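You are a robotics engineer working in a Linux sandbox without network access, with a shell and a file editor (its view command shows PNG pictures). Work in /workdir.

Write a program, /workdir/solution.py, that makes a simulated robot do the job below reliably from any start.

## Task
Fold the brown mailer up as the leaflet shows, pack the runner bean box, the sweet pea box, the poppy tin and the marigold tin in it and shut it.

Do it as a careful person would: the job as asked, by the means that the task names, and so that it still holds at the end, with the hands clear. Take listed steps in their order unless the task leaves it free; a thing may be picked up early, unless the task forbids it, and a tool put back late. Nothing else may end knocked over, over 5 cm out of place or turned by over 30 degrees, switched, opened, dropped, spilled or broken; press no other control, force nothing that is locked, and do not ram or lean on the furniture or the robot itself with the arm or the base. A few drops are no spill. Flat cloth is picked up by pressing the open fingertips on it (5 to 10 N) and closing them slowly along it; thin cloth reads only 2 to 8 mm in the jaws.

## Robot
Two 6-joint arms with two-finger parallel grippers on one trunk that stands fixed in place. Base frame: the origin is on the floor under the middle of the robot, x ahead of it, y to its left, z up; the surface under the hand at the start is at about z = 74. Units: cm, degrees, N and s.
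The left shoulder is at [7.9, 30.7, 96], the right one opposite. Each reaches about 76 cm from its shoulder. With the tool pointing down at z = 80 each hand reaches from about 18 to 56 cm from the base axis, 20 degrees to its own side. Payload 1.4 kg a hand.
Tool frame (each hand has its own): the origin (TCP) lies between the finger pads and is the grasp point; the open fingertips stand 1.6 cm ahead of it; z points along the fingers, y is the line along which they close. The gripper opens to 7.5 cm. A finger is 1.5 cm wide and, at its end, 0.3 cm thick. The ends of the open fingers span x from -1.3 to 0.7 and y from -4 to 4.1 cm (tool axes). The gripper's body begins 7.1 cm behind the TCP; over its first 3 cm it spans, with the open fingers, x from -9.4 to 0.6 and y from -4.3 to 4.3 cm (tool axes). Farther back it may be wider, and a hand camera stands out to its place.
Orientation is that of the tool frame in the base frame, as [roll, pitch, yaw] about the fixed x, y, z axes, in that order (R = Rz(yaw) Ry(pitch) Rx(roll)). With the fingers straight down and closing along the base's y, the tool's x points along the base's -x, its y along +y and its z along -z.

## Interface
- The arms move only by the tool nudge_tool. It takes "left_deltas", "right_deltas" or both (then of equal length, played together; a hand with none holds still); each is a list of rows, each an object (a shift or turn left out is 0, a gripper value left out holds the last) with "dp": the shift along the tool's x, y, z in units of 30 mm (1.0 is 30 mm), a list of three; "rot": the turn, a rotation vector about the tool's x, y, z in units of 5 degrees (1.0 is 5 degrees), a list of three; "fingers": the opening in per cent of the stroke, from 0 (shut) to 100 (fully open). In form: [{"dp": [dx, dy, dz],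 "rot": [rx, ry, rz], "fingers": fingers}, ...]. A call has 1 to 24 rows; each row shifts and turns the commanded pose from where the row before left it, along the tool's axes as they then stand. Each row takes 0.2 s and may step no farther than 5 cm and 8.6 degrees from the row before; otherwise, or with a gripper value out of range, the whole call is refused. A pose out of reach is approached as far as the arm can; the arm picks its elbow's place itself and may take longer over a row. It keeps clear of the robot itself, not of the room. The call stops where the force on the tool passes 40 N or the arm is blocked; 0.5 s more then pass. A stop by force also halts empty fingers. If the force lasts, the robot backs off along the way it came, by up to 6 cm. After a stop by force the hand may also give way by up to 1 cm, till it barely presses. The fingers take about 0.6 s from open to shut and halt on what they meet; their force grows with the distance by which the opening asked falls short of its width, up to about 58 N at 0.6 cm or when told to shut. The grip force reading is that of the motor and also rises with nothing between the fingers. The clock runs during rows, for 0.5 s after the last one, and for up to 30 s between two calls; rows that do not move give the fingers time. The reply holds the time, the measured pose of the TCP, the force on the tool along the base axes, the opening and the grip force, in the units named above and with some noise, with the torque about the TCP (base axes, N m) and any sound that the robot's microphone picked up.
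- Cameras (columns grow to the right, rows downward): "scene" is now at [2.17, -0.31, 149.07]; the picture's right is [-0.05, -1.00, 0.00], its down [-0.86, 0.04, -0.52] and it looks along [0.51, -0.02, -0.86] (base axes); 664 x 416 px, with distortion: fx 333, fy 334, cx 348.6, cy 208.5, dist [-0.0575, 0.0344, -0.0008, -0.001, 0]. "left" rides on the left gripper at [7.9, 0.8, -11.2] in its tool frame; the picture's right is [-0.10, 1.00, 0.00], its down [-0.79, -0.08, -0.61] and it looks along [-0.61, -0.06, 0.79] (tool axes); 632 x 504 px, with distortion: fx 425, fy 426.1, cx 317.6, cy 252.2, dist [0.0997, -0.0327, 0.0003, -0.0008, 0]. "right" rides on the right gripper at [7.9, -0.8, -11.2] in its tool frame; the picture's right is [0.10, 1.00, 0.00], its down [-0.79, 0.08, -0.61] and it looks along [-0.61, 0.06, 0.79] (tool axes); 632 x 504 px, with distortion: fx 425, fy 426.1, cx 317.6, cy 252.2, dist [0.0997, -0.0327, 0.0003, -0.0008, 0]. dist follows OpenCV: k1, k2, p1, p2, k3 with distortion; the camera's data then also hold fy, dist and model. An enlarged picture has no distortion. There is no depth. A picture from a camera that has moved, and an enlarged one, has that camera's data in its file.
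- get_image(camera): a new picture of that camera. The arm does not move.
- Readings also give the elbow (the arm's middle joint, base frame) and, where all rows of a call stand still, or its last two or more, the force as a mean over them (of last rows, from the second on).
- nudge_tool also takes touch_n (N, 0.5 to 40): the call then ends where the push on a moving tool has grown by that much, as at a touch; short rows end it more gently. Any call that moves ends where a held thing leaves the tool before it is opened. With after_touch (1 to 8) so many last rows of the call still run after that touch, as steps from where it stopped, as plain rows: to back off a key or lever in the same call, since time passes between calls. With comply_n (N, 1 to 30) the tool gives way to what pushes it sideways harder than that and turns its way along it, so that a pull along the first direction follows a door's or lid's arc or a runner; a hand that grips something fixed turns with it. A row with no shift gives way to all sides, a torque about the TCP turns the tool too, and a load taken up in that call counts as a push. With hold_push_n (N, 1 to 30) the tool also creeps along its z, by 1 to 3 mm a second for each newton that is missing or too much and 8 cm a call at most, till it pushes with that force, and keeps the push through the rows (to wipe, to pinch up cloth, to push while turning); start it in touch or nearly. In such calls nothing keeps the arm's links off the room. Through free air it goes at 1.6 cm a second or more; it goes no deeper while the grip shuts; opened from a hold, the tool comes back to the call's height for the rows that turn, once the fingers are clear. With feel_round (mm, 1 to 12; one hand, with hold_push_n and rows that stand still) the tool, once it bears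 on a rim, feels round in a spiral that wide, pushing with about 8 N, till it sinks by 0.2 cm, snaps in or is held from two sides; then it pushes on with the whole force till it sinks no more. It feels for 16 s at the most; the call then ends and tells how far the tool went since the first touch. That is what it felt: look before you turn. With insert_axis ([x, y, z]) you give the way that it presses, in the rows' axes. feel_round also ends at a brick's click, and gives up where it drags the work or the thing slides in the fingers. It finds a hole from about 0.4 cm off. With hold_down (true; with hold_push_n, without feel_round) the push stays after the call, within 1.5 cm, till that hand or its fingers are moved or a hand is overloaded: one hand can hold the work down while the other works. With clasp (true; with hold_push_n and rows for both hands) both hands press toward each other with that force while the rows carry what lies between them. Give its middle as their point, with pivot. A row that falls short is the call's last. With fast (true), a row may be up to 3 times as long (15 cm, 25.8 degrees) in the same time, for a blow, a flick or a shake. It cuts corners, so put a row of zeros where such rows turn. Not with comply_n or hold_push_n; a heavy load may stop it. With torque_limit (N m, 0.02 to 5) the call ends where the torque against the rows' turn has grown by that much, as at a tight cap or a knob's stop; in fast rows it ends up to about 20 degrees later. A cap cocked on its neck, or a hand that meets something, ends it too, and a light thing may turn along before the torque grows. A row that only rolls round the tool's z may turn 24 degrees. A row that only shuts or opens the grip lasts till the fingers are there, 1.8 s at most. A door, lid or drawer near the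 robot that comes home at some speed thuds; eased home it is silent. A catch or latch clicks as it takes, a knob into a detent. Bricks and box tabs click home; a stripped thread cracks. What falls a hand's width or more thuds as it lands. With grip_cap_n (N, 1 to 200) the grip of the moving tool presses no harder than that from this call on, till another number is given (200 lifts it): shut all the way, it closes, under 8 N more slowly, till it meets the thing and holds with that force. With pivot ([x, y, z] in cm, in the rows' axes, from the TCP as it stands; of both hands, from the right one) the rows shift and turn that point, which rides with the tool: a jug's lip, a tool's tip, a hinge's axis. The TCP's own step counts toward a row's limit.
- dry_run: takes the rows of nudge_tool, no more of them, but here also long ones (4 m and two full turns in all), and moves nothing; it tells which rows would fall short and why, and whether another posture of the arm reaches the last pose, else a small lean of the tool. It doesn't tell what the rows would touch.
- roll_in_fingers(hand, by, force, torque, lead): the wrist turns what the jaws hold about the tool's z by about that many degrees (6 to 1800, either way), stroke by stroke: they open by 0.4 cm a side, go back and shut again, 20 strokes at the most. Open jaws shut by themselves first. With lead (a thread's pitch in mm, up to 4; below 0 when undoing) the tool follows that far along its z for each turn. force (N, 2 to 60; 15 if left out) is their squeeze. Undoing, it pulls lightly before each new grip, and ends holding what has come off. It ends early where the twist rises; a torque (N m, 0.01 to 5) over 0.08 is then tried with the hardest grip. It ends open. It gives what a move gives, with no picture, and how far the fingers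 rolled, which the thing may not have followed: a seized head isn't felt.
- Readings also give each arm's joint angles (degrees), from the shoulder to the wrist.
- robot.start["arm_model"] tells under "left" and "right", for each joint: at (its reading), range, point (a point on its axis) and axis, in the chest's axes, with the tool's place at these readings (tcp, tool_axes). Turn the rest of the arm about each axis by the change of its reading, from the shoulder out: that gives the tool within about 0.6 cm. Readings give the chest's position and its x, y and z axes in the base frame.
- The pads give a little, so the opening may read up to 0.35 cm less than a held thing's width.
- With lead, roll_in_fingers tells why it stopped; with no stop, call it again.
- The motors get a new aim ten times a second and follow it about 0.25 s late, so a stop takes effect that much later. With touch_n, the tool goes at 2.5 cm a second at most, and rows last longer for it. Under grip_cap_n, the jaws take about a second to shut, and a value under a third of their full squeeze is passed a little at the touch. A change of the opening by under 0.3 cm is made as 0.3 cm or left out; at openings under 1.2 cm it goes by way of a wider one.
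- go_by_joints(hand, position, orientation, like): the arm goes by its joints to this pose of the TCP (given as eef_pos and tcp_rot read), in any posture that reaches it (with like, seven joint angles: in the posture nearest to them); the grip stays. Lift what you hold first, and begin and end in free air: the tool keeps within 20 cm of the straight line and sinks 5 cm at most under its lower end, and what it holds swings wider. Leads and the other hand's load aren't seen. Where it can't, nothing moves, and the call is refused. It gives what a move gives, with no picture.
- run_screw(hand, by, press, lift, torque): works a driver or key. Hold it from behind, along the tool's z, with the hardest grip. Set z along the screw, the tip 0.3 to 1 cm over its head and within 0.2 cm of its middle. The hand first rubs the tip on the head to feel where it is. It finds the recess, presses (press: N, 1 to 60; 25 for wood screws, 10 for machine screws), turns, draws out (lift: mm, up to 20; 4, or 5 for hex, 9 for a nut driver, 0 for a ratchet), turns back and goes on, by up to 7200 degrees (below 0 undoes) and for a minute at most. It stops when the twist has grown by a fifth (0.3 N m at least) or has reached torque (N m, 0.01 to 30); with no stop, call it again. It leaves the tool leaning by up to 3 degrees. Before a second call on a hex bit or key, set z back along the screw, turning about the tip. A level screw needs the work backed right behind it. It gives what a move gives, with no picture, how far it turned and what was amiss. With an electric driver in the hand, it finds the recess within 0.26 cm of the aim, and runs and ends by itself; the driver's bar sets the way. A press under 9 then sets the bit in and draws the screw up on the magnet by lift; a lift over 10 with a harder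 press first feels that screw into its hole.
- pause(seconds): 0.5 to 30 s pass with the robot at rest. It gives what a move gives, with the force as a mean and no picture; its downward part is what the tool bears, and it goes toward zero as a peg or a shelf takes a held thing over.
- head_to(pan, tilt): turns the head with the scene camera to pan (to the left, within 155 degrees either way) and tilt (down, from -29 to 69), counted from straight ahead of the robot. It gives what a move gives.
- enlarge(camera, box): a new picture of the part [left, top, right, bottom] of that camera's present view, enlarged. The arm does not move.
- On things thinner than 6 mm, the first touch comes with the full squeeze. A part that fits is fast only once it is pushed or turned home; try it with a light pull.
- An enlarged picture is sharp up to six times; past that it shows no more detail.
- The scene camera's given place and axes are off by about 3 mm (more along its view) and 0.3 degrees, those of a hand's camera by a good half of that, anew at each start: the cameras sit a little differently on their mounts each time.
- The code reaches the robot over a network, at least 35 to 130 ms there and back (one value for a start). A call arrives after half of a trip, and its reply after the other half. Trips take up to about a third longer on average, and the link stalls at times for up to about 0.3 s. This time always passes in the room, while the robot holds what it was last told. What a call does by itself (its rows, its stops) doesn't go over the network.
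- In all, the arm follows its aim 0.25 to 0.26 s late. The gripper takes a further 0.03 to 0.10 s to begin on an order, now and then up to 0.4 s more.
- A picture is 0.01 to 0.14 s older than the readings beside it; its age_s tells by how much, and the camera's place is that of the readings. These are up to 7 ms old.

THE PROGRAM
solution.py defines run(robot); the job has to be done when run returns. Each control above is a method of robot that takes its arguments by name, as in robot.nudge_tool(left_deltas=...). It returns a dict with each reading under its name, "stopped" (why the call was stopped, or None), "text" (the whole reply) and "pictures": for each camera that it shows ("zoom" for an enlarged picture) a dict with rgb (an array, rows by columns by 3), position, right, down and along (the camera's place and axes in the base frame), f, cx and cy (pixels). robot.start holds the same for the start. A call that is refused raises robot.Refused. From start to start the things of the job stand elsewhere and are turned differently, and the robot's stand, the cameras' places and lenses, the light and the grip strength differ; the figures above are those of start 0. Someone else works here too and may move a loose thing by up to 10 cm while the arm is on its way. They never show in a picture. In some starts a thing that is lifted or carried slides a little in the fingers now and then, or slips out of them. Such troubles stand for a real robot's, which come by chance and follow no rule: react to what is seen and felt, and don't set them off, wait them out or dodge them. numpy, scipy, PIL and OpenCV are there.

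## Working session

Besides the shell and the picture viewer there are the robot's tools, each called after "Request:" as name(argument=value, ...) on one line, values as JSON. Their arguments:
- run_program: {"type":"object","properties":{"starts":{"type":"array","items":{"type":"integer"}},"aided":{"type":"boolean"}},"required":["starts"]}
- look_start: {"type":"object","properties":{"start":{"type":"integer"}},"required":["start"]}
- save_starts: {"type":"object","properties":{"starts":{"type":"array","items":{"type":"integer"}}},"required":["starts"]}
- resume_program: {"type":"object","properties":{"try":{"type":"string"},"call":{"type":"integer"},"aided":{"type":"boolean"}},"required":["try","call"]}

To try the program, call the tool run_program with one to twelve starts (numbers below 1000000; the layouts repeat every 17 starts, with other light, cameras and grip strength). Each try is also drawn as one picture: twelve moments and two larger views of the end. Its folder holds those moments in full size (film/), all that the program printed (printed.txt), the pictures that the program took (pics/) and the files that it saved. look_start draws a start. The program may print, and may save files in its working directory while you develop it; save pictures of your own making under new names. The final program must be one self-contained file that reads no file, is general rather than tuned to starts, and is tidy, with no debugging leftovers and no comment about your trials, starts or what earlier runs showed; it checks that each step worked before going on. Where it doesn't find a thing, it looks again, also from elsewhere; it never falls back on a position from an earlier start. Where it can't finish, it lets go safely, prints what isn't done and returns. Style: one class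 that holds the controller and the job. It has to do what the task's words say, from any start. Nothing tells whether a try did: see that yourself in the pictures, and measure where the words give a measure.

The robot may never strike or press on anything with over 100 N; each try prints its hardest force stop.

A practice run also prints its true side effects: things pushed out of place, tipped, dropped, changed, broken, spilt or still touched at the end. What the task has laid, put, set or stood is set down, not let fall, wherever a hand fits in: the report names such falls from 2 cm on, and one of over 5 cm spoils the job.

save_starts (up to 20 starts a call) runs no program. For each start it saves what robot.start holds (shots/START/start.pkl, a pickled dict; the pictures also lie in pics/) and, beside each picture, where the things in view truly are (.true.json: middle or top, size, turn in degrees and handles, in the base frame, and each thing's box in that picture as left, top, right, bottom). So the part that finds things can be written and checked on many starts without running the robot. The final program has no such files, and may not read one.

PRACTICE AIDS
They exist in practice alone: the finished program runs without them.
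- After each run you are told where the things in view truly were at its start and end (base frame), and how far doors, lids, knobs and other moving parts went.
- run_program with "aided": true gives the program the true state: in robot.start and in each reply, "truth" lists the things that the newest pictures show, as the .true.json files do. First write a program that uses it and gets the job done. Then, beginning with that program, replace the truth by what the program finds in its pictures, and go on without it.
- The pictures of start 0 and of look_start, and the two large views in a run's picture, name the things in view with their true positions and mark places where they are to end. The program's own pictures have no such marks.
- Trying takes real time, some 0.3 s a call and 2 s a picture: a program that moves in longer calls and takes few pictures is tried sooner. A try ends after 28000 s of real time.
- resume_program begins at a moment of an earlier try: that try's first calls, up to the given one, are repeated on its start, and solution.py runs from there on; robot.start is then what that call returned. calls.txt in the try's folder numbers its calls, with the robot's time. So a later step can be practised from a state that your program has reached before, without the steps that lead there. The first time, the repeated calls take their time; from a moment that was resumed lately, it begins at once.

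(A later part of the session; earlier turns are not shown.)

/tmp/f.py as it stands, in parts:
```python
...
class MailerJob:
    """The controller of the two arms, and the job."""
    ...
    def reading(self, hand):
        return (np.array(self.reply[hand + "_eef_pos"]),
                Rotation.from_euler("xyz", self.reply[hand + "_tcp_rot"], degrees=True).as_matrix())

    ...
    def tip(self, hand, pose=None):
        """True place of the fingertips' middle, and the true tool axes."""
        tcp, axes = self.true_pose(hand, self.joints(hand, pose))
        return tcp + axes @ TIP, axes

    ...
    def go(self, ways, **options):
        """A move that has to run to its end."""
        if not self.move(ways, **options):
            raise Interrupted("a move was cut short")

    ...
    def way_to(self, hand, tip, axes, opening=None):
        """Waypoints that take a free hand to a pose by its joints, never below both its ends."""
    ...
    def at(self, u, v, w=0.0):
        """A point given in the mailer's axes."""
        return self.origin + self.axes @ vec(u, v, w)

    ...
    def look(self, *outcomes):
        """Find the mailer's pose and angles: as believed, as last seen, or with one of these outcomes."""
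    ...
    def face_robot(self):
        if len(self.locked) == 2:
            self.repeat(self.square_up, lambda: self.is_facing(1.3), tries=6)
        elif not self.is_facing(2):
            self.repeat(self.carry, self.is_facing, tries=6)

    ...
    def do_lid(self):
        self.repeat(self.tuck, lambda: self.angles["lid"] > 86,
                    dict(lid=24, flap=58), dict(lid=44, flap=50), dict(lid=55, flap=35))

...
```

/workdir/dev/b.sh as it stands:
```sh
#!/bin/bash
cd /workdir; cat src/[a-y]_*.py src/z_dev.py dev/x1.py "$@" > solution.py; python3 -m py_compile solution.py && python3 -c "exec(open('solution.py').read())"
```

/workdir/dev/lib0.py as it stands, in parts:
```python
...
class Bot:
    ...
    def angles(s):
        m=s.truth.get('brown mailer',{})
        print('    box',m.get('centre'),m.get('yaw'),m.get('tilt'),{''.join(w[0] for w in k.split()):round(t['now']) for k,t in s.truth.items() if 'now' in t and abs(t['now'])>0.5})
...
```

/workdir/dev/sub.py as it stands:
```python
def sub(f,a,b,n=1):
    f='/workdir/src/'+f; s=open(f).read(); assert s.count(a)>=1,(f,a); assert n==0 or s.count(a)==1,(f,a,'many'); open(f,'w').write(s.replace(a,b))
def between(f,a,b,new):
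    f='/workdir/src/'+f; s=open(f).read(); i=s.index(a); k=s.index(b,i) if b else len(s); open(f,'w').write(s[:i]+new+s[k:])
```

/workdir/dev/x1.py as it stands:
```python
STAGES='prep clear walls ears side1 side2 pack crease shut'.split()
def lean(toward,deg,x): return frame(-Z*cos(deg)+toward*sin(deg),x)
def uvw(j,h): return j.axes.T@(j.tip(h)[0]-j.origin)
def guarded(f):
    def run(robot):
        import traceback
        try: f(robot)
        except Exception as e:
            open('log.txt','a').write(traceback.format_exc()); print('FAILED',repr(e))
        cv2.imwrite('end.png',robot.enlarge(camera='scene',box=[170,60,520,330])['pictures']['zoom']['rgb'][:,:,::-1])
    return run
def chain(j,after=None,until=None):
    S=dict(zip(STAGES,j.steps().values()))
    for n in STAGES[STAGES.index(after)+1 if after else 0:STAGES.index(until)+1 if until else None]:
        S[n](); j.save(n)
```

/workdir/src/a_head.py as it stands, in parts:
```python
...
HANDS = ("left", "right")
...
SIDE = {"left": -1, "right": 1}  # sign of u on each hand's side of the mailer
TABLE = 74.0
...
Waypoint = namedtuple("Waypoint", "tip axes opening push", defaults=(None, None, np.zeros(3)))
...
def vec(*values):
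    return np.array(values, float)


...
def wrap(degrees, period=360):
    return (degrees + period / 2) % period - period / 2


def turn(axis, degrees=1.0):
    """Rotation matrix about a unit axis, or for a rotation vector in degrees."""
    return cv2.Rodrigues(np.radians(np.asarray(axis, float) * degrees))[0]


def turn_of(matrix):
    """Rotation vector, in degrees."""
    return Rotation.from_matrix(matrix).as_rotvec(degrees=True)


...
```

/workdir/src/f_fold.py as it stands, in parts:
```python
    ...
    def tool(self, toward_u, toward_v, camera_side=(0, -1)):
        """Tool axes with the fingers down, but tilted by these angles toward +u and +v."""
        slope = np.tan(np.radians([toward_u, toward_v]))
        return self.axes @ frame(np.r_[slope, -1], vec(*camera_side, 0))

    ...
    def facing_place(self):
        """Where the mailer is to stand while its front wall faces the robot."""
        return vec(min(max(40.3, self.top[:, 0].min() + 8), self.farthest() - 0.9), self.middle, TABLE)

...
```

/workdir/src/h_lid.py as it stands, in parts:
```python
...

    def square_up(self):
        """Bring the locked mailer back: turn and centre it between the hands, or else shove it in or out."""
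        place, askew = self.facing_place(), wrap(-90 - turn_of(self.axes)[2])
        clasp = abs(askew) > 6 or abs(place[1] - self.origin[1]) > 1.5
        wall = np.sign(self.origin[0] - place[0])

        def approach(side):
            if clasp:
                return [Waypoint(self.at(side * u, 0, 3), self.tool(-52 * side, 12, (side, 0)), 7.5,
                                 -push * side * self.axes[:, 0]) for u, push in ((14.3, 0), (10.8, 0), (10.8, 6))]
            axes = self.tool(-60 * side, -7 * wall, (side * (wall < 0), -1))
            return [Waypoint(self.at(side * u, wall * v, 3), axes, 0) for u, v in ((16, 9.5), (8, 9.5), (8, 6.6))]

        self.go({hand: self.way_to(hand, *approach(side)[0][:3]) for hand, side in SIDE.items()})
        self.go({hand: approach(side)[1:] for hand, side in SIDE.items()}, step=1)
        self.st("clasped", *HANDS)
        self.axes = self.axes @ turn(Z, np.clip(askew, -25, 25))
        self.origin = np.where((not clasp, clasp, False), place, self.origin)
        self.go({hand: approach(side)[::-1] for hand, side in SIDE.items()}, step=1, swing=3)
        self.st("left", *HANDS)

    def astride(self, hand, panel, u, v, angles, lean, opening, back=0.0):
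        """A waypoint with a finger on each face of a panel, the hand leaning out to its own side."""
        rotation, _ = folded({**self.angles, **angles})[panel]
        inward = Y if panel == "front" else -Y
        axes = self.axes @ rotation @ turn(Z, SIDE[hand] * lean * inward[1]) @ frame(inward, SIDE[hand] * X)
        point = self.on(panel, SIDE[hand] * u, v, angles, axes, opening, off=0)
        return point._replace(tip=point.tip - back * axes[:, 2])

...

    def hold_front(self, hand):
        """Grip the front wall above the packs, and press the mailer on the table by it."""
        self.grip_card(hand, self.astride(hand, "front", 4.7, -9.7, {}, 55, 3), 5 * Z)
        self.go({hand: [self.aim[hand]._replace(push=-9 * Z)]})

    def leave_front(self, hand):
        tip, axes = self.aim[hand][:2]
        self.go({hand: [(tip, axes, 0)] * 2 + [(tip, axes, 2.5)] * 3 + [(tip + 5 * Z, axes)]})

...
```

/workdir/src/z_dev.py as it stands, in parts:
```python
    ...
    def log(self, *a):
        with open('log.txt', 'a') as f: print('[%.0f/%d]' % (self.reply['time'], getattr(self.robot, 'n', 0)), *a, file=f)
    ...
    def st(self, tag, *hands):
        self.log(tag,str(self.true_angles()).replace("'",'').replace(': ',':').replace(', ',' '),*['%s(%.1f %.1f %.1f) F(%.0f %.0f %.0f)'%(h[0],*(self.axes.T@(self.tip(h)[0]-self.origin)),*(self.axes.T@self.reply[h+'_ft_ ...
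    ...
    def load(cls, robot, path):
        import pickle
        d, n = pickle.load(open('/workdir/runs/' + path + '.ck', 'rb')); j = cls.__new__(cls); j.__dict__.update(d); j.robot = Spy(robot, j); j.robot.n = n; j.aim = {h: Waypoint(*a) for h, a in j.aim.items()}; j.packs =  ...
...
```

```bash
cd /workdir && cp -r src bak/src_108 && python3 - <<'E'
exec(open('/workdir/dev/sub.py').read())
s=open('src/h_lid.py').read()
a=s.index("    def square_up(self):"); b=s.index("    def astride(")
s=s[:a]+'''    def square_up(self):
        """Bring the locked mailer back: turn and centre it between the hands, or else draw it in or out."""
        def clasp(side):
            return [Waypoint(self.at(side * u, 0, 3), self.tool(-52 * side, 12, (side, 0)), 7.5,
                             -push * side * self.axes[:, 0]) for u, push in ((14.3, 0), (10.8, 0), (10.8, 6))]

        place, askew = self.facing_place(), wrap(-90 - turn_of(self.axes)[2])
        if abs(askew) > 6 or abs(place[1] - self.origin[1]) > 1.5:
            self.go({hand: self.way_to(hand, *clasp(side)[0][:3]) for hand, side in SIDE.items()})
            self.go({hand: clasp(side)[1:] for hand, side in SIDE.items()}, step=1)
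            self.st("clasped", *HANDS)
            self.origin = vec(self.origin[0], place[1], TABLE)
            self.axes = self.axes @ turn(Z, np.clip(askew, -25, 25))
            self.go({hand: clasp(side)[::-1] for hand, side in SIDE.items()}, step=1, swing=3)
        else:
            self.hold_front("left", 0)
            self.go({"left": [(self.aim["left"].tip + place - self.origin, None)]}, step=1)
            self.origin = place
            self.st("drawn", "left")
            self.leave_front("left")
        self.st("left", *HANDS)

'''+s[b:]
s=s.replace("def hold_front(self, hand):","def hold_front(self, hand, force=9):").replace("_replace(push=-9 * Z)]})\n\n    def leave_front","_replace(push=-force * Z)]})\n\n    def leave_front")
open('src/h_lid.py','w').write(s)
E
sed -n 1,55p src/h_lid.py | grep -n "force"; grep -n -A42 "def look" src/c_vision.py; cat dev/e50.py dev/e53.py; grep CHECK runs/108_start200/log.txt; sed -n 380,392p runs/108_start200/calls.txt; wc -l runs/108_start200/calls.txt
```

```text
42:    def hold_front(self, hand, force=9):
45:        self.go({hand: [self.aim[hand]._replace(push=-force * Z)]})
193:    def look(self, *outcomes):
194-        """Find the mailer's pose and angles: as believed, as last seen, or with one of these outcomes."""
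195-        self.park()
196-        guesses = [self.state(), self.seen] + [self.state(**outcome) for outcome in outcomes]
197-        expected = np.array([[guess.angles[name] for name in PANELS] for guess in guesses])
198-        points = np.vstack([placed(panel_poses(guess), CORNERS) for guess in guesses])
199-        rng = np.random.default_rng(0)
200-        for margin, head in ((2.5, None), (10, None), (20, None), (10, HEAD_VIEWS[1]), (10, HEAD_VIEWS[2])):
201-            if head:
202-                self.robot.head_to(**head)
203-                self.scene()
204-            picture = self.scene(points, margin)
205-            evidence = self.evidence(picture)
206-            score = likeness(picture, evidence)
207-            if margin > 5:
208-                strays = [State(origin + np.r_[rng.normal(0, margin / 2, 2), 0],
209-                                axes @ turn(Z, rng.normal(0, 2 * margin)), angles)
210-                          for origin, axes, angles in guesses for _ in range(500)]
211-                guesses = guesses + sorted(strays, key=score)[-4:]
212-            fits = guesses
213-            for sizes, keep in (((8, 4), 2), ((2, 1, 0.5), 1)):
214-                rated = sorted((self.refine(score, fit, expected, sizes) for fit in fits), key=lambda fit: -fit[0])
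215-                fits = [fit for _, fit in rated[:keep]]
216-            found = fits[0]
217-            shape = silhouette(picture, panel_poses(found))
218-            left_out = cv2.erode(np.uint8((evidence > 0.9) & (shape == 0)), np.ones((5, 5)))
219-            bare = cv2.erode(np.uint8(self.colours(picture)[1] & (shape == 1)), np.ones((5, 5)))
220-            misfit = (left_out.sum() + bare.sum() + 1) / (np.sum(shape * (evidence > 0)) + 1)
221-            self.dev_look(picture, guesses, None, found, misfit)
222-            if misfit < 0.02:
223-                self.origin, self.axes, self.angles = found
224-                self.seen = self.state()
225-                return
226-        raise Unfinished("the mailer was lost from sight")
227-
228-    # ----- Calibrating the arms on the blank -----
229-
230-    def is_free(self, hand, tip, axes, guess=None, floor=TABLE + 4):
231-        """Joint angles if the pose is in easy reach and clear of the table and the robot's stand."""
232-        tcp = tip - axes @ TIP
233-        camera, heel = tcp + axes @ (9, 0, -11), tcp + axes @ (-9, 0, -7)
234-        if min(camera[2], heel[2]) < floor + 2 or min(camera[0], heel[0]) < 23:
235-            return None
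CAMP=np.array([*product((7.1,10.3),(-2,2),(-13.9,-10.7))])
@guarded
def run(robot):
    j=MailerJob.fresh(robot); j.axes=turn(Z,-90)
    for hand,u,v,F,lean_,k,y in (('left',-2,-2.4,16,27,0,4.2),('right',2,-2.4,16,27,0,4.2),('left',1,-.7,22,27,0,4.2),('right',-1,-.7,22,27,0,-4),('left',-2,-2.4,16,24,.5,4.2),('left',1,-.7,22,24,.5,-4)):
        out=[]
        for x in np.arange(40,35.4,-.5):
            j.origin=vec(x,y,TABLE)
            axes=j.tool(-30*SIDE[hand],lean_,(k*SIDE[hand],-1))
            (tcp,ax),q=j.order_for(hand,j.at(u,v,.5),axes,-F*Z,EASY_POSTURE)
            p=tcp+CAMP@ax.T; d=p[:,0].min()-15.4
            last,la=j.reading(hand); rows=[]
            for t,a in ((tcp+vec(8,0,4),ax),(tcp,ax)):
                rows.append({'dp':(la.T@(t-last)/3).tolist(),'rot':(turn_of(la.T@a)/5).tolist()}); last,la=t,a
            r=robot.dry_run(**{hand+'_deltas':rows})['text']
            m=re.search(r'by ([\d.]+) cm',r)
            out.append('%.1f:%.1f%s'%(x,d,'*'+m[1] if m and 'body' in r else '?' if m else ''))
        print(hand,F,lean_,k,*out)
    print(r[-400:])
@guarded
def run(robot):
    j=MailerJob.fresh(robot); hand='right'
    def ok(tip,axes):
        last,la=j.reading(hand); rows=[]
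        for t,a in ((vec(36,tip[1],90),frame(-Z,axes[:,0])),(tip+vec(14,0,3),axes),(tip,axes)):
            t=t-a@TIP; rows.append({'dp':(la.T@(t-last)/3).tolist(),'rot':(turn_of(la.T@a)/5).tolist(),'fingers':0}); last,la=t,a
        r=robot.dry_run(**{hand+'_deltas':rows})['text']
        m=re.search(r'short by ([\d.]+) cm',r)
        return ('%.1f'%(tip[0]+float(m[1])) + ('' if 'body' in r else '?') + ''.join(re.findall(r'row (\d)',r)[:1])) if m else 'ok'
    j.move({hand:[(None,None,0)]})
    for y,z,side in ((-28,75.7,1),(-28,74.7,1),(-28,78,1),(-20,75.7,1),(-12,75.7,-1),(-38,75.7,1)):
        print(y,z,side,*['L%d:%s'%(L,ok(vec(12,y,z),frame(-sin(L)*X-cos(L)*Z,side*Y))) for L in (15,30,40,50,58,66,74)])
    for az in (-30,30):
        print('az',az,*['L%d:%s'%(L,ok(vec(12,-28,75.7),turn(Z,az)@frame(-sin(L)*X-cos(L)*Z,Y))) for L in (30,50,66)])
[176/126] CHECKPOINT clear 108_start200 call 126
[337/167] CHECKPOINT walls 108_start200 call 167
[534/214] CHECKPOINT ears 108_start200 call 214
[634/256] CHECKPOINT side1 108_start200 call 256
[708/290] CHECKPOINT side2 108_start200 call 290
[828/358] CHECKPOINT pack 108_start200 call 358
[1008/402] CHECKPOINT crease 108_start200 call 402
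[1075/432] CHECKPOINT shut 108_start200 call 432
380 828.2 s nudge_tool
381 828.3 s enlarge
382 829.2 s enlarge
383 834.6 s nudge_tool
384 836.0 s nudge_tool
385 837.2 s nudge_tool
386 842.3 s nudge_tool
387 843.3 s nudge_tool
388 847.1 s nudge_tool
389 859.7 s pause
390 862.0 s nudge_tool
391 865.1 s nudge_tool
392 868.9 s nudge_tool
457 runs/108_start200/calls.txt
```

```bash
cd /workdir && grep -l "LOOK24 43.7 18.0" runs/*/log.txt; cat dev/e39.py | head -30; grep -n "1008\.\|1007\." runs/108_start200/calls.txt; f=$(grep -l "LOOK24 43.7 18.0" runs/*/log.txt | head -1); grep -E "CHECK|LOOK2[3-6]|INTERR|!!" $f | tail -14 | cut -c1-200; d=$(dirname $f); grep -n -E " 10(8[0-9]|9[0-9])\.| 110[0-9]\." $d/calls.txt
```

```text
runs/091_start55/log.txt
@guarded
def run(robot):
    chain(MailerJob.fresh(robot),until='side2')
425:425 1007.6 s nudge_tool
426:426 1007.7 s enlarge
[861/428] CHECKPOINT pack 091_start55 call 428
[1043/475] LOOK23 41.0 2.4/-91 front:89 back:90 flap:52 lw:100 rw:101 mis 0.000 | err -0.1 0.0/0 
[1043/475] CHECKPOINT crease 091_start55 call 475
[1063/488] !! ['stopped in row 2 (left hand): the held thing left the tool; the commanded pose is now the measured one']
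[1076/491] !! ['stopped in row 12 (left hand): the held thing left the tool; the commanded pose is now the measured one']
[1083/497] LOOK24 43.7 18.0/-82 front:89 back:90 lid:26 flap:63 lw:100 rw:100 mis 0.000 | err -0.0 0.3/-1 
[1106/504] LOOK25 45.1 3.7/-90 front:89 back:90 lid:28 flap:65 lw:98 rw:102 mis 0.000 | err -0.1 0.1/0 
[1123/510] LOOK26 40.0 3.5/-86 front:89 back:90 lid:28 flap:66 lw:98 rw:99 mis 0.000 | err -0.1 0.0/0 
[1151/524] !! ['stopped in row 12 (left hand): the held thing left the tool; the commanded pose is now the measured one']
[1229/558] !! ['stopped in row 11 (left hand): the held thing left the tool; the commanded pose is now the measured one']
494:494 1081.4 s nudge_tool
495:495 1082.2 s go_by_joints
496:496 1083.0 s go_by_joints
497:497 1083.0 s enlarge
498:498 1092.1 s nudge_tool
499:499 1093.5 s nudge_tool
500:500 1095.3 s nudge_tool
501:501 1100.2 s nudge_tool
502:502 1101.0 s nudge_tool
503:503 1105.6 s nudge_tool
504:504 1105.7 s enlarge
```

```bash
cd /workdir && cat > dev/e55.py <<'E'
@guarded
def run(robot):
    import os
    s=os.path.basename(os.getcwd()).split('_')[-1]
    j=MailerJob.load(robot,{'start200':'108_start200','start55':'091_start55'}[s]+'/crease'); j.reply=robot.start
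    if s=='start55':
        j.astray=True
        for h in HANDS:
            j.command[h]=j.reading(h); j.aim[h]=Waypoint(*j.tip(h))
        j.origin=vec(43.7,18,TABLE); j.axes=turn(Z,-82); j.angles.update(lid=26,flap=63); j.look()
    j.face_robot()
    for x in (33.5,44 if s=='start200' else 49):
        j.log('DEV move to',x)
        j.facing_place=lambda: vec(x,j.origin[1],TABLE); j.square_up(); j.look(); del j.facing_place
        j.log('DEV back'); j.face_robot()
    j.do_lid(); j.log('done')
E
dev/b.sh dev/e55.py
```

```text
(no output)
```

Request:
resume_program(try="108_start200", call=426, aided=true)

```text
start 200: the program ran to its end; ended at 1127 s after 55 calls; force stops 0; side effects: none; picture: runs/109_start200/film.png
truly, at the start (base frame, cm): brown mailer middle [27.0, 11.5, 74.1], turned -123.0 degrees; runner bean box middle [42.6, 44.3, 75.0], turned -136.0 degrees; brown mailer inside top [27.3, 11.3, 74.3], turned -123.0 degrees; sweet pea box middle [31.2, 42.4, 74.9], turned -174.0 degrees; poppy tin middle [41.3, -24.1, 74.8], turned -62.0 degrees; marigold tin middle [23.2, -31.4, 74.8], turned -159.0 degrees; brown mailer right back ear middle [27.4, -3.3, 74.1], turned to 0.0 degrees (shut 90.0, open 0.0); brown mailer right outer wall middle [19.9, 0.6, 74.1], turned to -0.0 degrees (shut 90.0, open 0.0); brown mailer right wall top middle [18.1, -2.1, 74.1], turned to 0.0 degrees (shut 90.0, open 0.0); brown mailer right lid wing middle [35.2, -7.1, 74.1], turned to 0.0 degrees (shut 90.0, open 0.0); brown mailer right inner wall middle [16.4, -4.8, 74.1], turned to 0.0 degrees (shut 90.0, open 0.0); brown mailer back wall middle [34.2, 6.8, 74.1], turned to -0.0 degrees (shut 90.0, open 0.0); brown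 mailer left front ear middle [26.6, 26.4, 74.1], turned to -0.0 degrees (shut 90.0, open 0.0); brown mailer left wall top middle [35.8, 25.1, 74.1], turned to 0.0 degrees (shut 90.0, open 0.0); brown mailer left inner wall middle [37.6, 27.8, 74.1], turned to 0.0 degrees (shut 90.0, open 0.0); brown mailer left outer wall middle [34.1, 22.4, 74.1], turned to -0.0 degrees (shut 90.0, open 0.0)
truly, at the end (base frame, cm): brown mailer middle [39.3, 4.0, 74.1], turned -92.0 degrees; runner bean box middle [39.1, 7.6, 75.3], turned 179.0 degrees; sweet pea box middle [39.2, 1.0, 75.2], turned 176.0 degrees; brown mailer left wall top middle [39.7, 13.8, 80.0], turned to 82.6 degrees (shut 90.0, open 0.0); brown mailer left front ear middle [36.5, 13.9, 77.0], turned to 89.5 degrees (shut 90.0, open 0.0); brown mailer left outer wall middle [39.7, 14.1, 77.1], turned to 89.6 degrees (shut 90.0, open 0.0); brown mailer left inner wall middle [39.7, 13.4, 77.2], turned to 96.7 degrees (shut 90.0, open 0.0); brown mailer left lid wing middle [39.7, 12.6, 77.6], turned to 100.0 degrees (shut 90.0, open 0.0); brown mailer left back ear middle [42.8, 13.7, 76.9], turned to 89.5 degrees (shut 90.0, open 0.0)
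truly, parts that move: brown mailer right back ear turns from 90 (shut) to 0 (open) degrees: 0 at the start, -23.5 to 154.3 on the way, 89.5 at the end; brown mailer right outer wall turns from 90 (shut) to 0 (open) degrees: -0 at the start, -0 to 90.5 on the way, 89.6 at the end; brown mailer right wall top turns from 90 (shut) to 0 (open) degrees: 0 at the start, 0 to 98.8 on the way, 82.4 at the end; brown mailer right lid wing turns from 90 (shut) to 0 (open) degrees: 0 at the start, 0 to 165.5 on the way, 99 at the end; brown mailer right inner wall turns from 90 (shut) to 0 (open) degrees: 0 at the start, -0.1 to 110.9 on the way, 96.8 at the end; brown mailer back wall turns from 90 (shut) to 0 (open) degrees: -0 at the start, -0 to 146.1 on the way, 91.2 at the end; brown mailer left front ear turns from 90 (shut) to 0 (open) degrees: -0 at the start, -14.4 to 168.7 on the way, 89.5 at the end; brown mailer left wall top turns from 90 (shut) to 0 (open) degrees: 0 at the start, 0 to 98.9 on the way, 82.6 at the end
```

Request:
resume_program(try="091_start55", call=497, aided=true)

```text
start 55: the program ran to its end; ended at 1265 s after 73 calls; force stops 0; side effects: none; picture: runs/110_start55/film.png
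truly, at the start (base frame, cm): brown mailer middle [41.8, 10.0, 74.1], turned -134.0 degrees; runner bean box middle [48.0, 46.3, 75.0], turned -160.0 degrees; brown mailer inside top [42.1, 9.7, 74.3], turned -134.0 degrees; sweet pea box middle [28.2, 48.2, 74.9], turned -8.0 degrees; poppy tin middle [57.1, -27.7, 74.8], turned -115.0 degrees; marigold tin middle [37.2, -20.2, 74.8], turned -13.0 degrees; brown mailer right inner wall middle [28.4, -4.0, 74.1], turned to 0.0 degrees (shut 90.0, open 0.0); brown mailer right wall top middle [30.6, -1.7, 74.1], turned to 0.0 degrees (shut 90.0, open 0.0); brown mailer right outer wall middle [32.8, 0.6, 74.1], turned to -0.0 degrees (shut 90.0, open 0.0); brown mailer right front ear middle [27.3, 7.0, 74.1], turned to -0.0 degrees (shut 90.0, open 0.0); brown mailer right back ear middle [39.4, -4.7, 74.1], turned to 0.0 degrees (shut 90.0, open 0.0); brown mailer front wall middle [35.7, 15.9, 74.1], turned to 0.0 degrees (shut 90.0, open 0.0); brown mailer left front ear middle [44.2, 24.6, 74.1], turned to -0.0 degrees (shut 90.0, open 0.0); brown mailer right lid wing middle [46.4, -9.8, 74.1], turned to 0.0 degrees (shut 90.0, open 0.0); brown mailer back wall middle [48.0, 4.0, 74.1], turned to -0.0 degrees (shut 90.0, open 0.0); brown mailer left outer wall middle [50.8, 19.3, 74.1], turned to -0.0 degrees (shut 90.0, open 0.0)
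truly, at the end (base frame, cm): brown mailer middle [39.5, -0.2, 74.1], turned -94.0 degrees; runner bean box middle [39.9, 3.7, 75.3], turned 177.0 degrees; brown mailer inside top [39.9, -0.2, 74.3], turned -94.0 degrees; sweet pea box middle [39.3, -4.0, 75.2], turned -6.0 degrees; poppy tin middle [38.5, -3.9, 76.9], turned 176.0 degrees; marigold tin middle [38.3, -8.4, 76.4], turned -3.0 degrees; brown mailer right lid wing middle [39.7, -8.9, 83.6], turned to 96.7 degrees (shut 90.0, open 0.0); brown mailer right wall top middle [38.8, -10.0, 80.0], turned to 83.2 degrees (shut 90.0, open 0.0); brown mailer left wall top middle [40.1, 9.5, 79.9], turned to 93.5 degrees (shut 90.0, open 0.0); brown mailer left lid wing middle [40.9, 8.3, 83.6], turned to 99.4 degrees (shut 90.0, open 0.0); brown mailer right front ear middle [35.7, -9.7, 76.9], turned to 89.5 degrees (shut 90.0, open 0.0); brown mailer left front ear middle [37.0, 9.7, 76.9], turned to 89.5 degrees (shut 90.0, open 0.0); brown mailer right outer wall middle [38.8, -10.3, 77.1], turned to 89.6 degrees (shut 90.0, open 0.0); brown mailer left outer wall middle [40.1, 9.9, 77.1], turned to 89.5 degrees (shut 90.0, open 0.0); brown mailer right inner wall middle [38.9, -9.6, 77.2], turned to 96.1 degrees (shut 90.0, open 0.0); brown mailer left inner wall middle [40.1, 9.2, 77.1], turned to 85.8 degrees (shut 90.0, open 0.0)
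truly, parts that move: brown mailer right inner wall turns from 90 (shut) to 0 (open) degrees: 0 at the start, -0.4 to 111.6 on the way, 96.1 at the end; brown mailer right wall top turns from 90 (shut) to 0 (open) degrees: 0 at the start, -0.6 to 98.2 on the way, 83.2 at the end; brown mailer right outer wall turns from 90 (shut) to 0 (open) degrees: -0 at the start, -0 to 90.5 on the way, 89.6 at the end; brown mailer right front ear turns from 90 (shut) to 0 (open) degrees: -0 at the start, -13.6 to 160.7 on the way, 89.5 at the end; brown mailer right back ear turns from 90 (shut) to 0 (open) degrees: 0 at the start, -20.1 to 152.9 on the way, 89.6 at the end; brown mailer front wall turns from 90 (shut) to 0 (open) degrees: 0 at the start, 0 to 142.8 on the way, 91 at the end; brown mailer left front ear turns from 90 (shut) to 0 (open) degrees: -0 at the start, -11.5 to 166.6 on the way, 89.5 at the end; brown mailer right lid wing turns from 90 (shut) to 0 (open) degrees: 0 at the start, 0 to 165.8 on the way, 96.7 at the end
Looking again: the card is not between the fingers.
Looking again: the card is not between the fingers.
FAILED Unfinished('the card does not stay as it should')
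```

```bash
cd /workdir && cut -c1-200 runs/109_start200/log.txt | head -32; echo ----; cut -c1-200 runs/110_start55/log.txt | head -60
```

```text
[1014/404] gripped 0.25 {llw:100} l(-4.8 -5.5 4.3) F(-0 0 2) box -0.3 0.1 0.2/-1
[1016/406] drawn {llw:100} l(-4.7 -5.2 4.3) F(-0 3 1) box -0.3 0.5 0.2/-1 tilt 1
[1018/407] left {llw:100 tf:51} l(-4.9 -5.8 9.2) F(1 2 -1) r(50.2 -10.9 21.9) F(0 -0 0) box -0.3 0.5 0.1/0
[1022/409] LOOK18 39.8 3.7/-92 front:89 back:90 flap:52 lw:100 rw:102 mis 0.000 | err 0.3 0.3/-0 
[1022/409] DEV move to 33.5
[1029/411] gripped 0.25 {llw:100} l(-4.6 -5.7 4.3) F(-0 1 1) box -0.3 -0.1 0.2/-1
[1031/413] drawn {llw:100} l(-4.7 -4.9 4.4) F(-1 4 1) box -0.4 0.9 0.3/-1 tilt 1
[1034/414] left {llw:100 tf:51} l(-4.9 -5.6 8.9) F(-0 3 -3) r(49.9 -5.3 21.9) F(-1 1 0) box -0.4 0.9 0.1/0
[1039/416] LOOK19 34.6 3.8/-92 front:89 back:90 flap:51 lw:100 rw:101 mis 0.000 | err 0.3 0.2/-0 
[1039/416] DEV back
[1045/418] gripped 0.25 {llw:100} l(-4.8 -5.6 4.2) F(-0 1 0) box -0.3 -0.0 0.1/0
[1047/420] drawn {llw:100} l(-4.7 -6.5 4.2) F(-0 -3 2) box -0.1 -1.2 0.1/0
[1049/421] left {llw:100 tf:51} l(-4.7 -6.1 9.1) F(-0 0 -2) r(50.2 -11.2 22.0) F(1 -1 1) box -0.1 -1.2 0.1/0
[1053/423] LOOK20 38.2 3.6/-92 front:89 back:90 flap:50 lw:100 rw:102 mis 0.000 | err 0.3 0.3/0 
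[1053/423] DEV move to 44
[1060/425] gripped 0.25 {llw:100} l(-4.7 -5.7 4.3) F(-0 -1 0) box -0.3 -0.2 0.1/-0
[1063/427] drawn {llw:100} l(-4.7 -6.5 4.3) F(-0 -3 3) box -0.1 -1.1 0.1/-0
[1065/428] left {llw:100 tf:51} l(-4.7 -5.9 9.0) F(2 -1 -1) r(50.1 -16.3 22.0) F(-1 -1 -0) box -0.1 -1.1 0.1/-0
[1070/430] LOOK21 43.1 3.4/-91 front:89 back:90 flap:52 lw:100 rw:102 mis 0.000 | err 0.3 0.2/1 
[1070/430] DEV back
[1079/433] gripped 0.25 {llw:100} l(-4.7 -5.7 4.4) F(-0 -0 1) box -0.3 -0.0 0.2/-1
[1082/435] drawn {llw:100} l(-4.6 -5.0 4.4) F(-1 4 -1) box -0.3 0.8 0.3/0 tilt 1
[1084/436] left {llw:100 tf:51} l(-4.7 -5.8 8.9) F(1 -0 -1) r(50.1 -11.7 22.0) F(-0 0 0) box -0.3 0.7 0.1/0
[1088/438] LOOK22 40.0 3.7/-91 front:89 back:90 flap:51 lw:100 rw:102 mis 0.000 | err 0.3 0.3/-0 
[1094/439] ready {rlw:99 llw:100 tf:51} l(1.2 6.4 21.0) F(2 4 2) r(0.9 6.6 2.9) F(-1 2 -1) box -0.3 -0.4 0.1/-1
[1095/440] lid 10 62 {rlw:99 l:9 tf:67} l(1.2 3.1 19.3) F(1 1 2) r(0.9 6.7 2.9) F(-2 2 -1) box -0.3 -0.4 0.1/-1
[1097/441] lid 30 72 {rlw:99 llw:100 l:27 tf:79} l(1.2 -0.2 16.6) F(1 2 3) r(0.9 6.6 2.9) F(-1 1 -1) box -0.3 -0.4 0.1/-1
[1098/442] lid 44 80 {rlw:99 llw:100 l:44 tf:82} l(1.0 -2.3 13.6) F(2 1 4) r(0.9 6.6 2.9) F(0 1 -1) box -0.3 -0.4 0.1/-1
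[1099/443] lid 50 90 {rlw:99 llw:100 l:49 tf:92} l(0.9 -3.0 12.0) F(-1 -4 4) r(0.9 6.5 3.1) F(1 -2 1) box -0.3 -0.3 0.1/-1
[1100/444] lid 54 6.0 lag 0.5 {rlw:99 llw:100 l:50 tf:116} l(0.9 -1.9 11.4) F(1 -5 6) box -0.3 -0.3 0.1/-1
[1101/445] lid 55 5.9 lag 0.5 {rlw:99 llw:100 l:51 tf:116} l(0.9 -2.0 11.2) F(-0 -7 7) box -0.3 -0.3 0.1/-1
[1102/446] lid 56 5.8 lag 0.5 {rlw:99 llw:100 l:52 tf:116} l(0.9 -2.0 11.1) F(-0 -7 6) box -0.3 -0.3 0.1/-1
----
[1085/478] LOOK24 43.5 18.1/-81 front:89 back:90 lid:26 flap:66 lw:100 rw:98 mis 0.000 | err -0.1 0.1/-0 
[1095/481] clasped {} l(-10.3 -0.2 3.1) F(-6 1 -0) r(10.1 -0.4 3.5) F(6 -0 0) box 0.0 -0.1 0.1/0
[1100/482] left {} l(-14.2 0.0 3.1) F(1 -0 0) r(14.4 -0.2 2.6) F(-2 -0 -2) box 0.0 1.7 0.1/1
[1106/485] LOOK25 45.3 3.6/-89 front:89 back:90 lid:27 flap:66 lw:98 rw:98 mis 0.000 | err -0.1 0.1/-0 
[1114/487] gripped 0.23 {llw:99 l:30 tf:66} l(-4.3 -5.0 5.7) F(-2 -2 7) box 2.9 0.7 0.2/0 tilt 1
[1116/489] drawn {llw:99 l:30 tf:66} l(-4.3 -3.3 5.7) F(0 3 4) box 2.9 3.1 0.9/0 tilt 8
[1118/490] left {llw:99 l:30 tf:66} l(-4.7 -5.7 9.0) F(-0 -1 -3) r(49.4 -14.7 21.8) F(0 0 -0) box 2.7 2.1 0.1/4
[1123/492] LOOK26 42.5 0.9/-85 front:89 back:90 lid:31 flap:65 lw:97 rw:96 mis 0.000 | err -0.1 0.1/0 
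[1132/494] clasped {} l(-10.2 -0.3 3.4) F(-4 0 1) r(10.2 -0.4 3.2) F(4 -3 1) box 0.1 -0.1 0.1/-0
[1134/495] left {} l(-14.2 -0.0 3.1) F(0 -1 1) r(14.4 0.1 2.8) F(0 -0 0) box 0.4 -0.1 0.1/0
[1140/498] LOOK27 42.6 3.2/-90 front:89 back:90 lid:31 flap:64 lw:96 rw:92 mis 0.000 | err -0.1 0.2/0 
[1140/498] DEV move to 33.5
[1149/501] gripped 0.23 {llw:100 l:31 tf:66} l(-4.3 -5.2 5.6) F(-1 -2 4) box 2.8 0.5 0.3/0 tilt 1
[1152/503] drawn {llw:100 l:31 tf:66} l(-4.1 -3.2 5.6) F(-1 3 3) box 3.1 3.2 0.9/0 tilt 8
[1154/504] left {llw:99 l:31 tf:66} l(-4.8 -5.7 9.0) F(-1 2 -2) r(49.2 -7.2 21.8) F(-0 0 -0) box 2.8 2.2 0.1/4
[1159/506] LOOK28 35.8 0.5/-86 front:89 back:90 lid:32 flap:62 lw:92 rw:93 mis 0.000 | err -0.1 0.1/0 lw:99
[1159/506] DEV back
[1169/509] clasped {} l(-10.3 -0.2 3.3) F(-6 -1 1) r(10.3 -0.2 3.5) F(5 1 -0) box 0.1 -0.1 0.1/-0
[1172/510] left {} l(-14.4 -0.0 3.1) F(0 -1 0) r(14.3 0.1 2.9) F(-1 0 -1) box 0.3 -0.1 0.1/0
[1178/513] LOOK29 35.8 3.3/-90 front:89 back:90 lid:32 flap:62 lw:94 rw:92 mis 0.000 | err -0.1 0.1/0 rw:97 lw:99
[1186/516] gripped 0.00 {llw:100 l:30 tf:65} l(-3.9 -5.1 5.7) F(-1 -1 5) box 3.3 -0.1 0.1/2
[1186/516] INTERRUPTED the card is not between the fingers
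[1193/519] LOOK30 35.8 0.2/-87 front:89 back:90 lid:32 flap:62 lw:92 rw:94 mis 0.000 | err -0.1 0.1/1 lw:100
[1202/522] clasped {} l(-10.3 -0.4 3.3) F(-5 -1 0) r(10.3 -0.0 3.5) F(6 0 -1) box 0.0 -0.1 0.1/-1
[1205/523] left {} l(-14.3 -0.2 3.0) F(2 -3 1) r(14.2 0.1 2.9) F(-1 1 -2) box 0.3 -0.1 0.1/0
[1211/526] LOOK31 35.7 3.3/-90 front:89 back:90 lid:32 flap:64 lw:94 rw:91 mis 0.000 | err -0.1 0.0/0 rw:97
[1220/529] gripped 0.00 {llw:100 l:31 tf:65} l(-3.9 -4.9 5.7) F(-0 -1 7) box 3.3 -0.2 0.1/2
[1220/529] INTERRUPTED the card is not between the fingers
[1227/532] LOOK32 35.7 0.2/-88 front:89 back:90 lid:32 flap:67 lw:93 rw:86 mis 0.000 | err -0.1 0.1/0 rw:97 lw:100
[1237/535] clasped {} l(-10.3 -0.4 3.4) F(-5 0 -0) r(10.3 -0.2 3.3) F(5 0 1) box 0.1 -0.1 0.1/-0
[1239/536] left {} l(-14.4 -0.2 2.9) F(0 -1 -0) r(14.5 -0.0 2.8) F(-1 1 -1) box 0.2 -0.1 0.1/0
[1246/539] LOOK33 35.7 3.4/-90 front:89 back:90 lid:32 flap:65 lw:94 rw:90 mis 0.000 | err -0.0 0.1/0 rw:97 lw:99
[1254/542] gripped 0.23 {llw:100 l:32 tf:64} l(-3.9 -5.3 5.5) F(-0 -2 8) box 3.1 0.3 0.3/1 tilt 2
[1256/544] drawn {llw:100 l:32 tf:64} l(-3.7 -6.6 5.5) F(1 -6 7) box 3.6 -1.4 0.2/-1
[1259/545] left {llw:99 l:32 tf:64} l(-4.6 -6.1 8.9) F(0 -0 -2) r(49.5 -14.6 21.8) F(-0 1 -1) box 3.7 -0.8 0.1/-4
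[1264/547] LOOK34 39.6 -0.1/-93 front:89 back:90 lid:33 flap:66 lw:93 rw:91 mis 0.000 | err -0.1 0.1/1 rw:97 lt:94 li:86 lw:99
Traceback (most recent call last):
  File "solution.py", line 2062, in run
    try: f(robot)
         ~^^^^^^^
  File "solution.py", line 2085, in run
    j.log('DEV back'); j.face_robot()
                       ~~~~~~~~~~~~^^
  File "solution.py", line 1917, in face_robot
    self.repeat(self.square_up, lambda: self.is_facing(1.3), tries=6)
    ~~~~~~~~~~~^^^^^^^^^^^^^^^^^^^^^^^^^^^^^^^^^^^^^^^^^^^^^^^^^^^^^^
  File "solution.py", line 1896, in repeat
    raise Unfinished("the card does not stay as it should")
<run_path>.Unfinished: the card does not stay as it should
```

```bash
cd /workdir && cp bak/src_108/h_lid.py src/h_lid.py && python3 - <<'E'
exec(open('/workdir/dev/sub.py').read())
sub('h_lid.py','''or else shove it in or out."""''','''or else move it in or out."""''')
sub('h_lid.py','''        wall = np.sign(self.origin[0] - place[0])

''','''        wall = np.sign(self.origin[0] - place[0])
        if not clasp and self.angles["lid"] < 12:  # the front wall lies open to a grip
            self.hold_front("left", 0)
            self.go({"left": [(self.aim["left"].tip + place - self.origin - 0.7 * wall * X, None)]}, step=1)
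            self.origin = place
            self.st("drawn", "left")
            return self.leave_front("left")

''')
sub('h_lid.py',"def hold_front(self, hand):","def hold_front(self, hand, force=9):")
sub('h_lid.py',"_replace(push=-9 * Z)]})","_replace(push=-force * Z)]})")
E
sed -n 1,58p src/h_lid.py; sed -i "s/for x in (33.5,44 if s=='start200' else 49):/for x in (34.5,44):/" dev/e55.py; dev/b.sh dev/e55.py
```

```text
    # ----- Shutting -----

    def square_up(self):
        """Bring the locked mailer back: turn and centre it between the hands, or else move it in or out."""
        place, askew = self.facing_place(), wrap(-90 - turn_of(self.axes)[2])
        clasp = abs(askew) > 6 or abs(place[1] - self.origin[1]) > 1.5
        wall = np.sign(self.origin[0] - place[0])
        if not clasp and self.angles["lid"] < 12:  # the front wall lies open to a grip
            self.hold_front("left", 0)
            self.go({"left": [(self.aim["left"].tip + place - self.origin - 0.7 * wall * X, None)]}, step=1)
            self.origin = place
            self.st("drawn", "left")
            return self.leave_front("left")

        def approach(side):
            if clasp:
                return [Waypoint(self.at(side * u, 0, 3), self.tool(-52 * side, 12, (side, 0)), 7.5,
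                                 -push * side * self.axes[:, 0]) for u, push in ((14.3, 0), (10.8, 0), (10.8, 6))]
            axes = self.tool(-60 * side, -7 * wall, (side * (wall < 0), -1))
            return [Waypoint(self.at(side * u, wall * v, 3), axes, 0) for u, v in ((16, 9.5), (8, 9.5), (8, 6.6))]

        self.go({hand: self.way_to(hand, *approach(side)[0][:3]) for hand, side in SIDE.items()})
        self.go({hand: approach(side)[1:] for hand, side in SIDE.items()}, step=1)
        self.st("clasped", *HANDS)
        self.axes = self.axes @ turn(Z, np.clip(askew, -25, 25))
        self.origin = np.where((not clasp, clasp, False), place, self.origin)
        self.go({hand: approach(side)[::-1] for hand, side in SIDE.items()}, step=1, swing=3)
        self.st("left", *HANDS)

    def astride(self, hand, panel, u, v, angles, lean, opening, back=0.0):
        """A waypoint with a finger on each face of a panel, the hand leaning out to its own side."""
        rotation, _ = folded({**self.angles, **angles})[panel]
        inward = Y if panel == "front" else -Y
        axes = self.axes @ rotation @ turn(Z, SIDE[hand] * lean * inward[1]) @ frame(inward, SIDE[hand] * X)
        point = self.on(panel, SIDE[hand] * u, v, angles, axes, opening, off=0)
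        return point._replace(tip=point.tip - back * axes[:, 2])

    def grip_card(self, hand, point, approach):
        """Come up to a panel from the given side and grip it."""
        self.go({hand: self.way_to(hand, point.tip + approach, point.axes, point.opening) + [point]})
        self.go({hand: [(None, None, 0)]})
        self.st("gripped %.2f" % self.gap(hand), hand)
        if not 0.1 < self.gap(hand) < 0.5:
            raise Interrupted("the card is not between the fingers")

    def hold_front(self, hand, force=9):
        """Grip the front wall above the packs, and press the mailer on the table by it."""
        self.grip_card(hand, self.astride(hand, "front", 4.7, -9.7, {}, 55, 3), 5 * Z)
        self.go({hand: [self.aim[hand]._replace(push=-force * Z)]})

    def leave_front(self, hand):
        tip, axes = self.aim[hand][:2]
        self.go({hand: [(tip, axes, 0)] * 2 + [(tip, axes, 2.5)] * 3 + [(tip + 5 * Z, axes)]})

    def crease_wing(self, hand):
        """Bend a wing in as far as the fingers have room, then pinch it flat on the lid so that it stays square."""
        name = hand + " wing"
```

Request:
resume_program(try="108_start200", call=426, aided=true)

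```text
start 200: the program ran to its end; ended at 1129 s after 55 calls; force stops 0; side effects: none; picture: runs/111_start200/film.png
truly, at the start (base frame, cm): brown mailer middle [27.0, 11.5, 74.1], turned -123.0 degrees; runner bean box middle [42.6, 44.3, 75.0], turned -136.0 degrees; brown mailer inside top [27.3, 11.3, 74.3], turned -123.0 degrees; sweet pea box middle [31.2, 42.4, 74.9], turned -174.0 degrees; poppy tin middle [41.3, -24.1, 74.8], turned -62.0 degrees; marigold tin middle [23.2, -31.4, 74.8], turned -159.0 degrees; brown mailer right back ear middle [27.4, -3.3, 74.1], turned to 0.0 degrees (shut 90.0, open 0.0); brown mailer right outer wall middle [19.9, 0.6, 74.1], turned to -0.0 degrees (shut 90.0, open 0.0); brown mailer right wall top middle [18.1, -2.1, 74.1], turned to 0.0 degrees (shut 90.0, open 0.0); brown mailer right lid wing middle [35.2, -7.1, 74.1], turned to 0.0 degrees (shut 90.0, open 0.0); brown mailer right inner wall middle [16.4, -4.8, 74.1], turned to 0.0 degrees (shut 90.0, open 0.0); brown mailer back wall middle [34.2, 6.8, 74.1], turned to -0.0 degrees (shut 90.0, open 0.0); brown mailer left front ear middle [26.6, 26.4, 74.1], turned to -0.0 degrees (shut 90.0, open 0.0); brown mailer left wall top middle [35.8, 25.1, 74.1], turned to 0.0 degrees (shut 90.0, open 0.0); brown mailer left inner wall middle [37.6, 27.8, 74.1], turned to 0.0 degrees (shut 90.0, open 0.0); brown mailer left outer wall middle [34.1, 22.4, 74.1], turned to -0.0 degrees (shut 90.0, open 0.0)
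truly, at the end (base frame, cm): brown mailer left wall top middle [38.9, 14.0, 80.0], turned to 82.6 degrees (shut 90.0, open 0.0); brown mailer left outer wall middle [38.9, 14.3, 77.1], turned to 89.6 degrees (shut 90.0, open 0.0); brown mailer left inner wall middle [38.9, 13.6, 77.2], turned to 96.7 degrees (shut 90.0, open 0.0)
truly, parts that move: brown mailer right back ear turns from 90 (shut) to 0 (open) degrees: 0 at the start, 0 to 0 on the way, 0 at the end; brown mailer right outer wall turns from 90 (shut) to 0 (open) degrees: -0 at the start, -0 to 89.6 on the way, 89.6 at the end; brown mailer right wall top turns from 90 (shut) to 0 (open) degrees: 0 at the start, 0 to 82.4 on the way, 82.4 at the end; brown mailer right lid wing turns from 90 (shut) to 0 (open) degrees: 0 at the start, 0 to 99.1 on the way, 99 at the end; brown mailer right inner wall turns from 90 (shut) to 0 (open) degrees: 0 at the start, 0 to 96.9 on the way, 96.8 at the end; brown mailer back wall turns from 90 (shut) to 0 (open) degrees: -0 at the start, -0 to 91.3 on the way, 91.2 at the end; brown mailer left front ear turns from 90 (shut) to 0 (open) degrees: -0 at the start, -0 to 89.5 on the way, 89.5 at the end; brown mailer left wall top turns from 90 (shut) to 0 (open) degrees: 0 at the start, 0 to 82.6 on the way, 82.6 at the end
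```

```bash
cd /workdir && grep -E "LOOK|DEV|!!|INTERR|pressed|done|drawn" runs/111_start200/log.txt | cut -c1-170; python3 dev/final.py; cp solution.py bak/final_112.py; cp -r src bak/src_112; wc solution.py
```

```text
[1016/406] drawn {llw:100} l(-4.8 -6.0 4.3) F(-1 4 0) box -0.3 -0.3 0.2/-1 tilt 1
[1022/409] LOOK18 38.9 3.8/-92 front:89 back:90 flap:52 lw:100 rw:102 mis 0.000 | err 0.3 0.2/1 
[1022/409] DEV move to 34.5
[1032/413] drawn {llw:100} l(-4.6 -5.4 4.4) F(-1 5 0) box -0.3 0.5 0.4/0 tilt 2
[1039/416] LOOK19 35.0 3.8/-92 front:89 back:90 flap:51 lw:100 rw:102 mis 0.000 | err 0.3 0.3/-0 
[1039/416] DEV back
[1048/420] drawn {llw:100} l(-4.8 -6.0 4.2) F(0 -2 0) box -0.0 -0.7 0.2/0
[1054/423] LOOK20 38.7 3.4/-92 front:89 back:90 flap:50 lw:100 rw:102 mis 0.000 | err 0.3 0.2/-0 
[1054/423] DEV move to 44
[1064/427] drawn {llw:100} l(-4.5 -5.7 4.4) F(-1 -5 3) box -0.2 -0.2 0.2/0
[1072/430] LOOK21 44.0 3.3/-92 front:89 back:90 flap:53 lw:100 rw:101 mis 0.000 | err 0.3 0.2/0 
[1072/430] DEV back
[1083/435] drawn {llw:100} l(-4.7 -5.8 4.2) F(0 3 0) box -0.3 -0.2 0.2/-0
[1089/438] LOOK22 39.1 3.8/-91 front:89 back:90 flap:52 lw:100 rw:101 mis 0.000 | err 0.3 0.2/1 
[1110/451] pressed {rlw:99 llw:100 l:91 tf:88} l(0.6 -5.8 5.2) F(2 -1 17) box -0.4 -0.5 0.1/-1
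[1126/456] LOOK23 38.7 3.9/-92 front:89 back:90 lid:91 flap:84 lw:100 rw:101 mis 0.000 | err 0.3 0.1/-0 
[1126/456] done
unused globals/methods ['run']
unused attrs set() unknown attrs set()
1935 lines; long: []
  1935  12653 104275 solution.py
```

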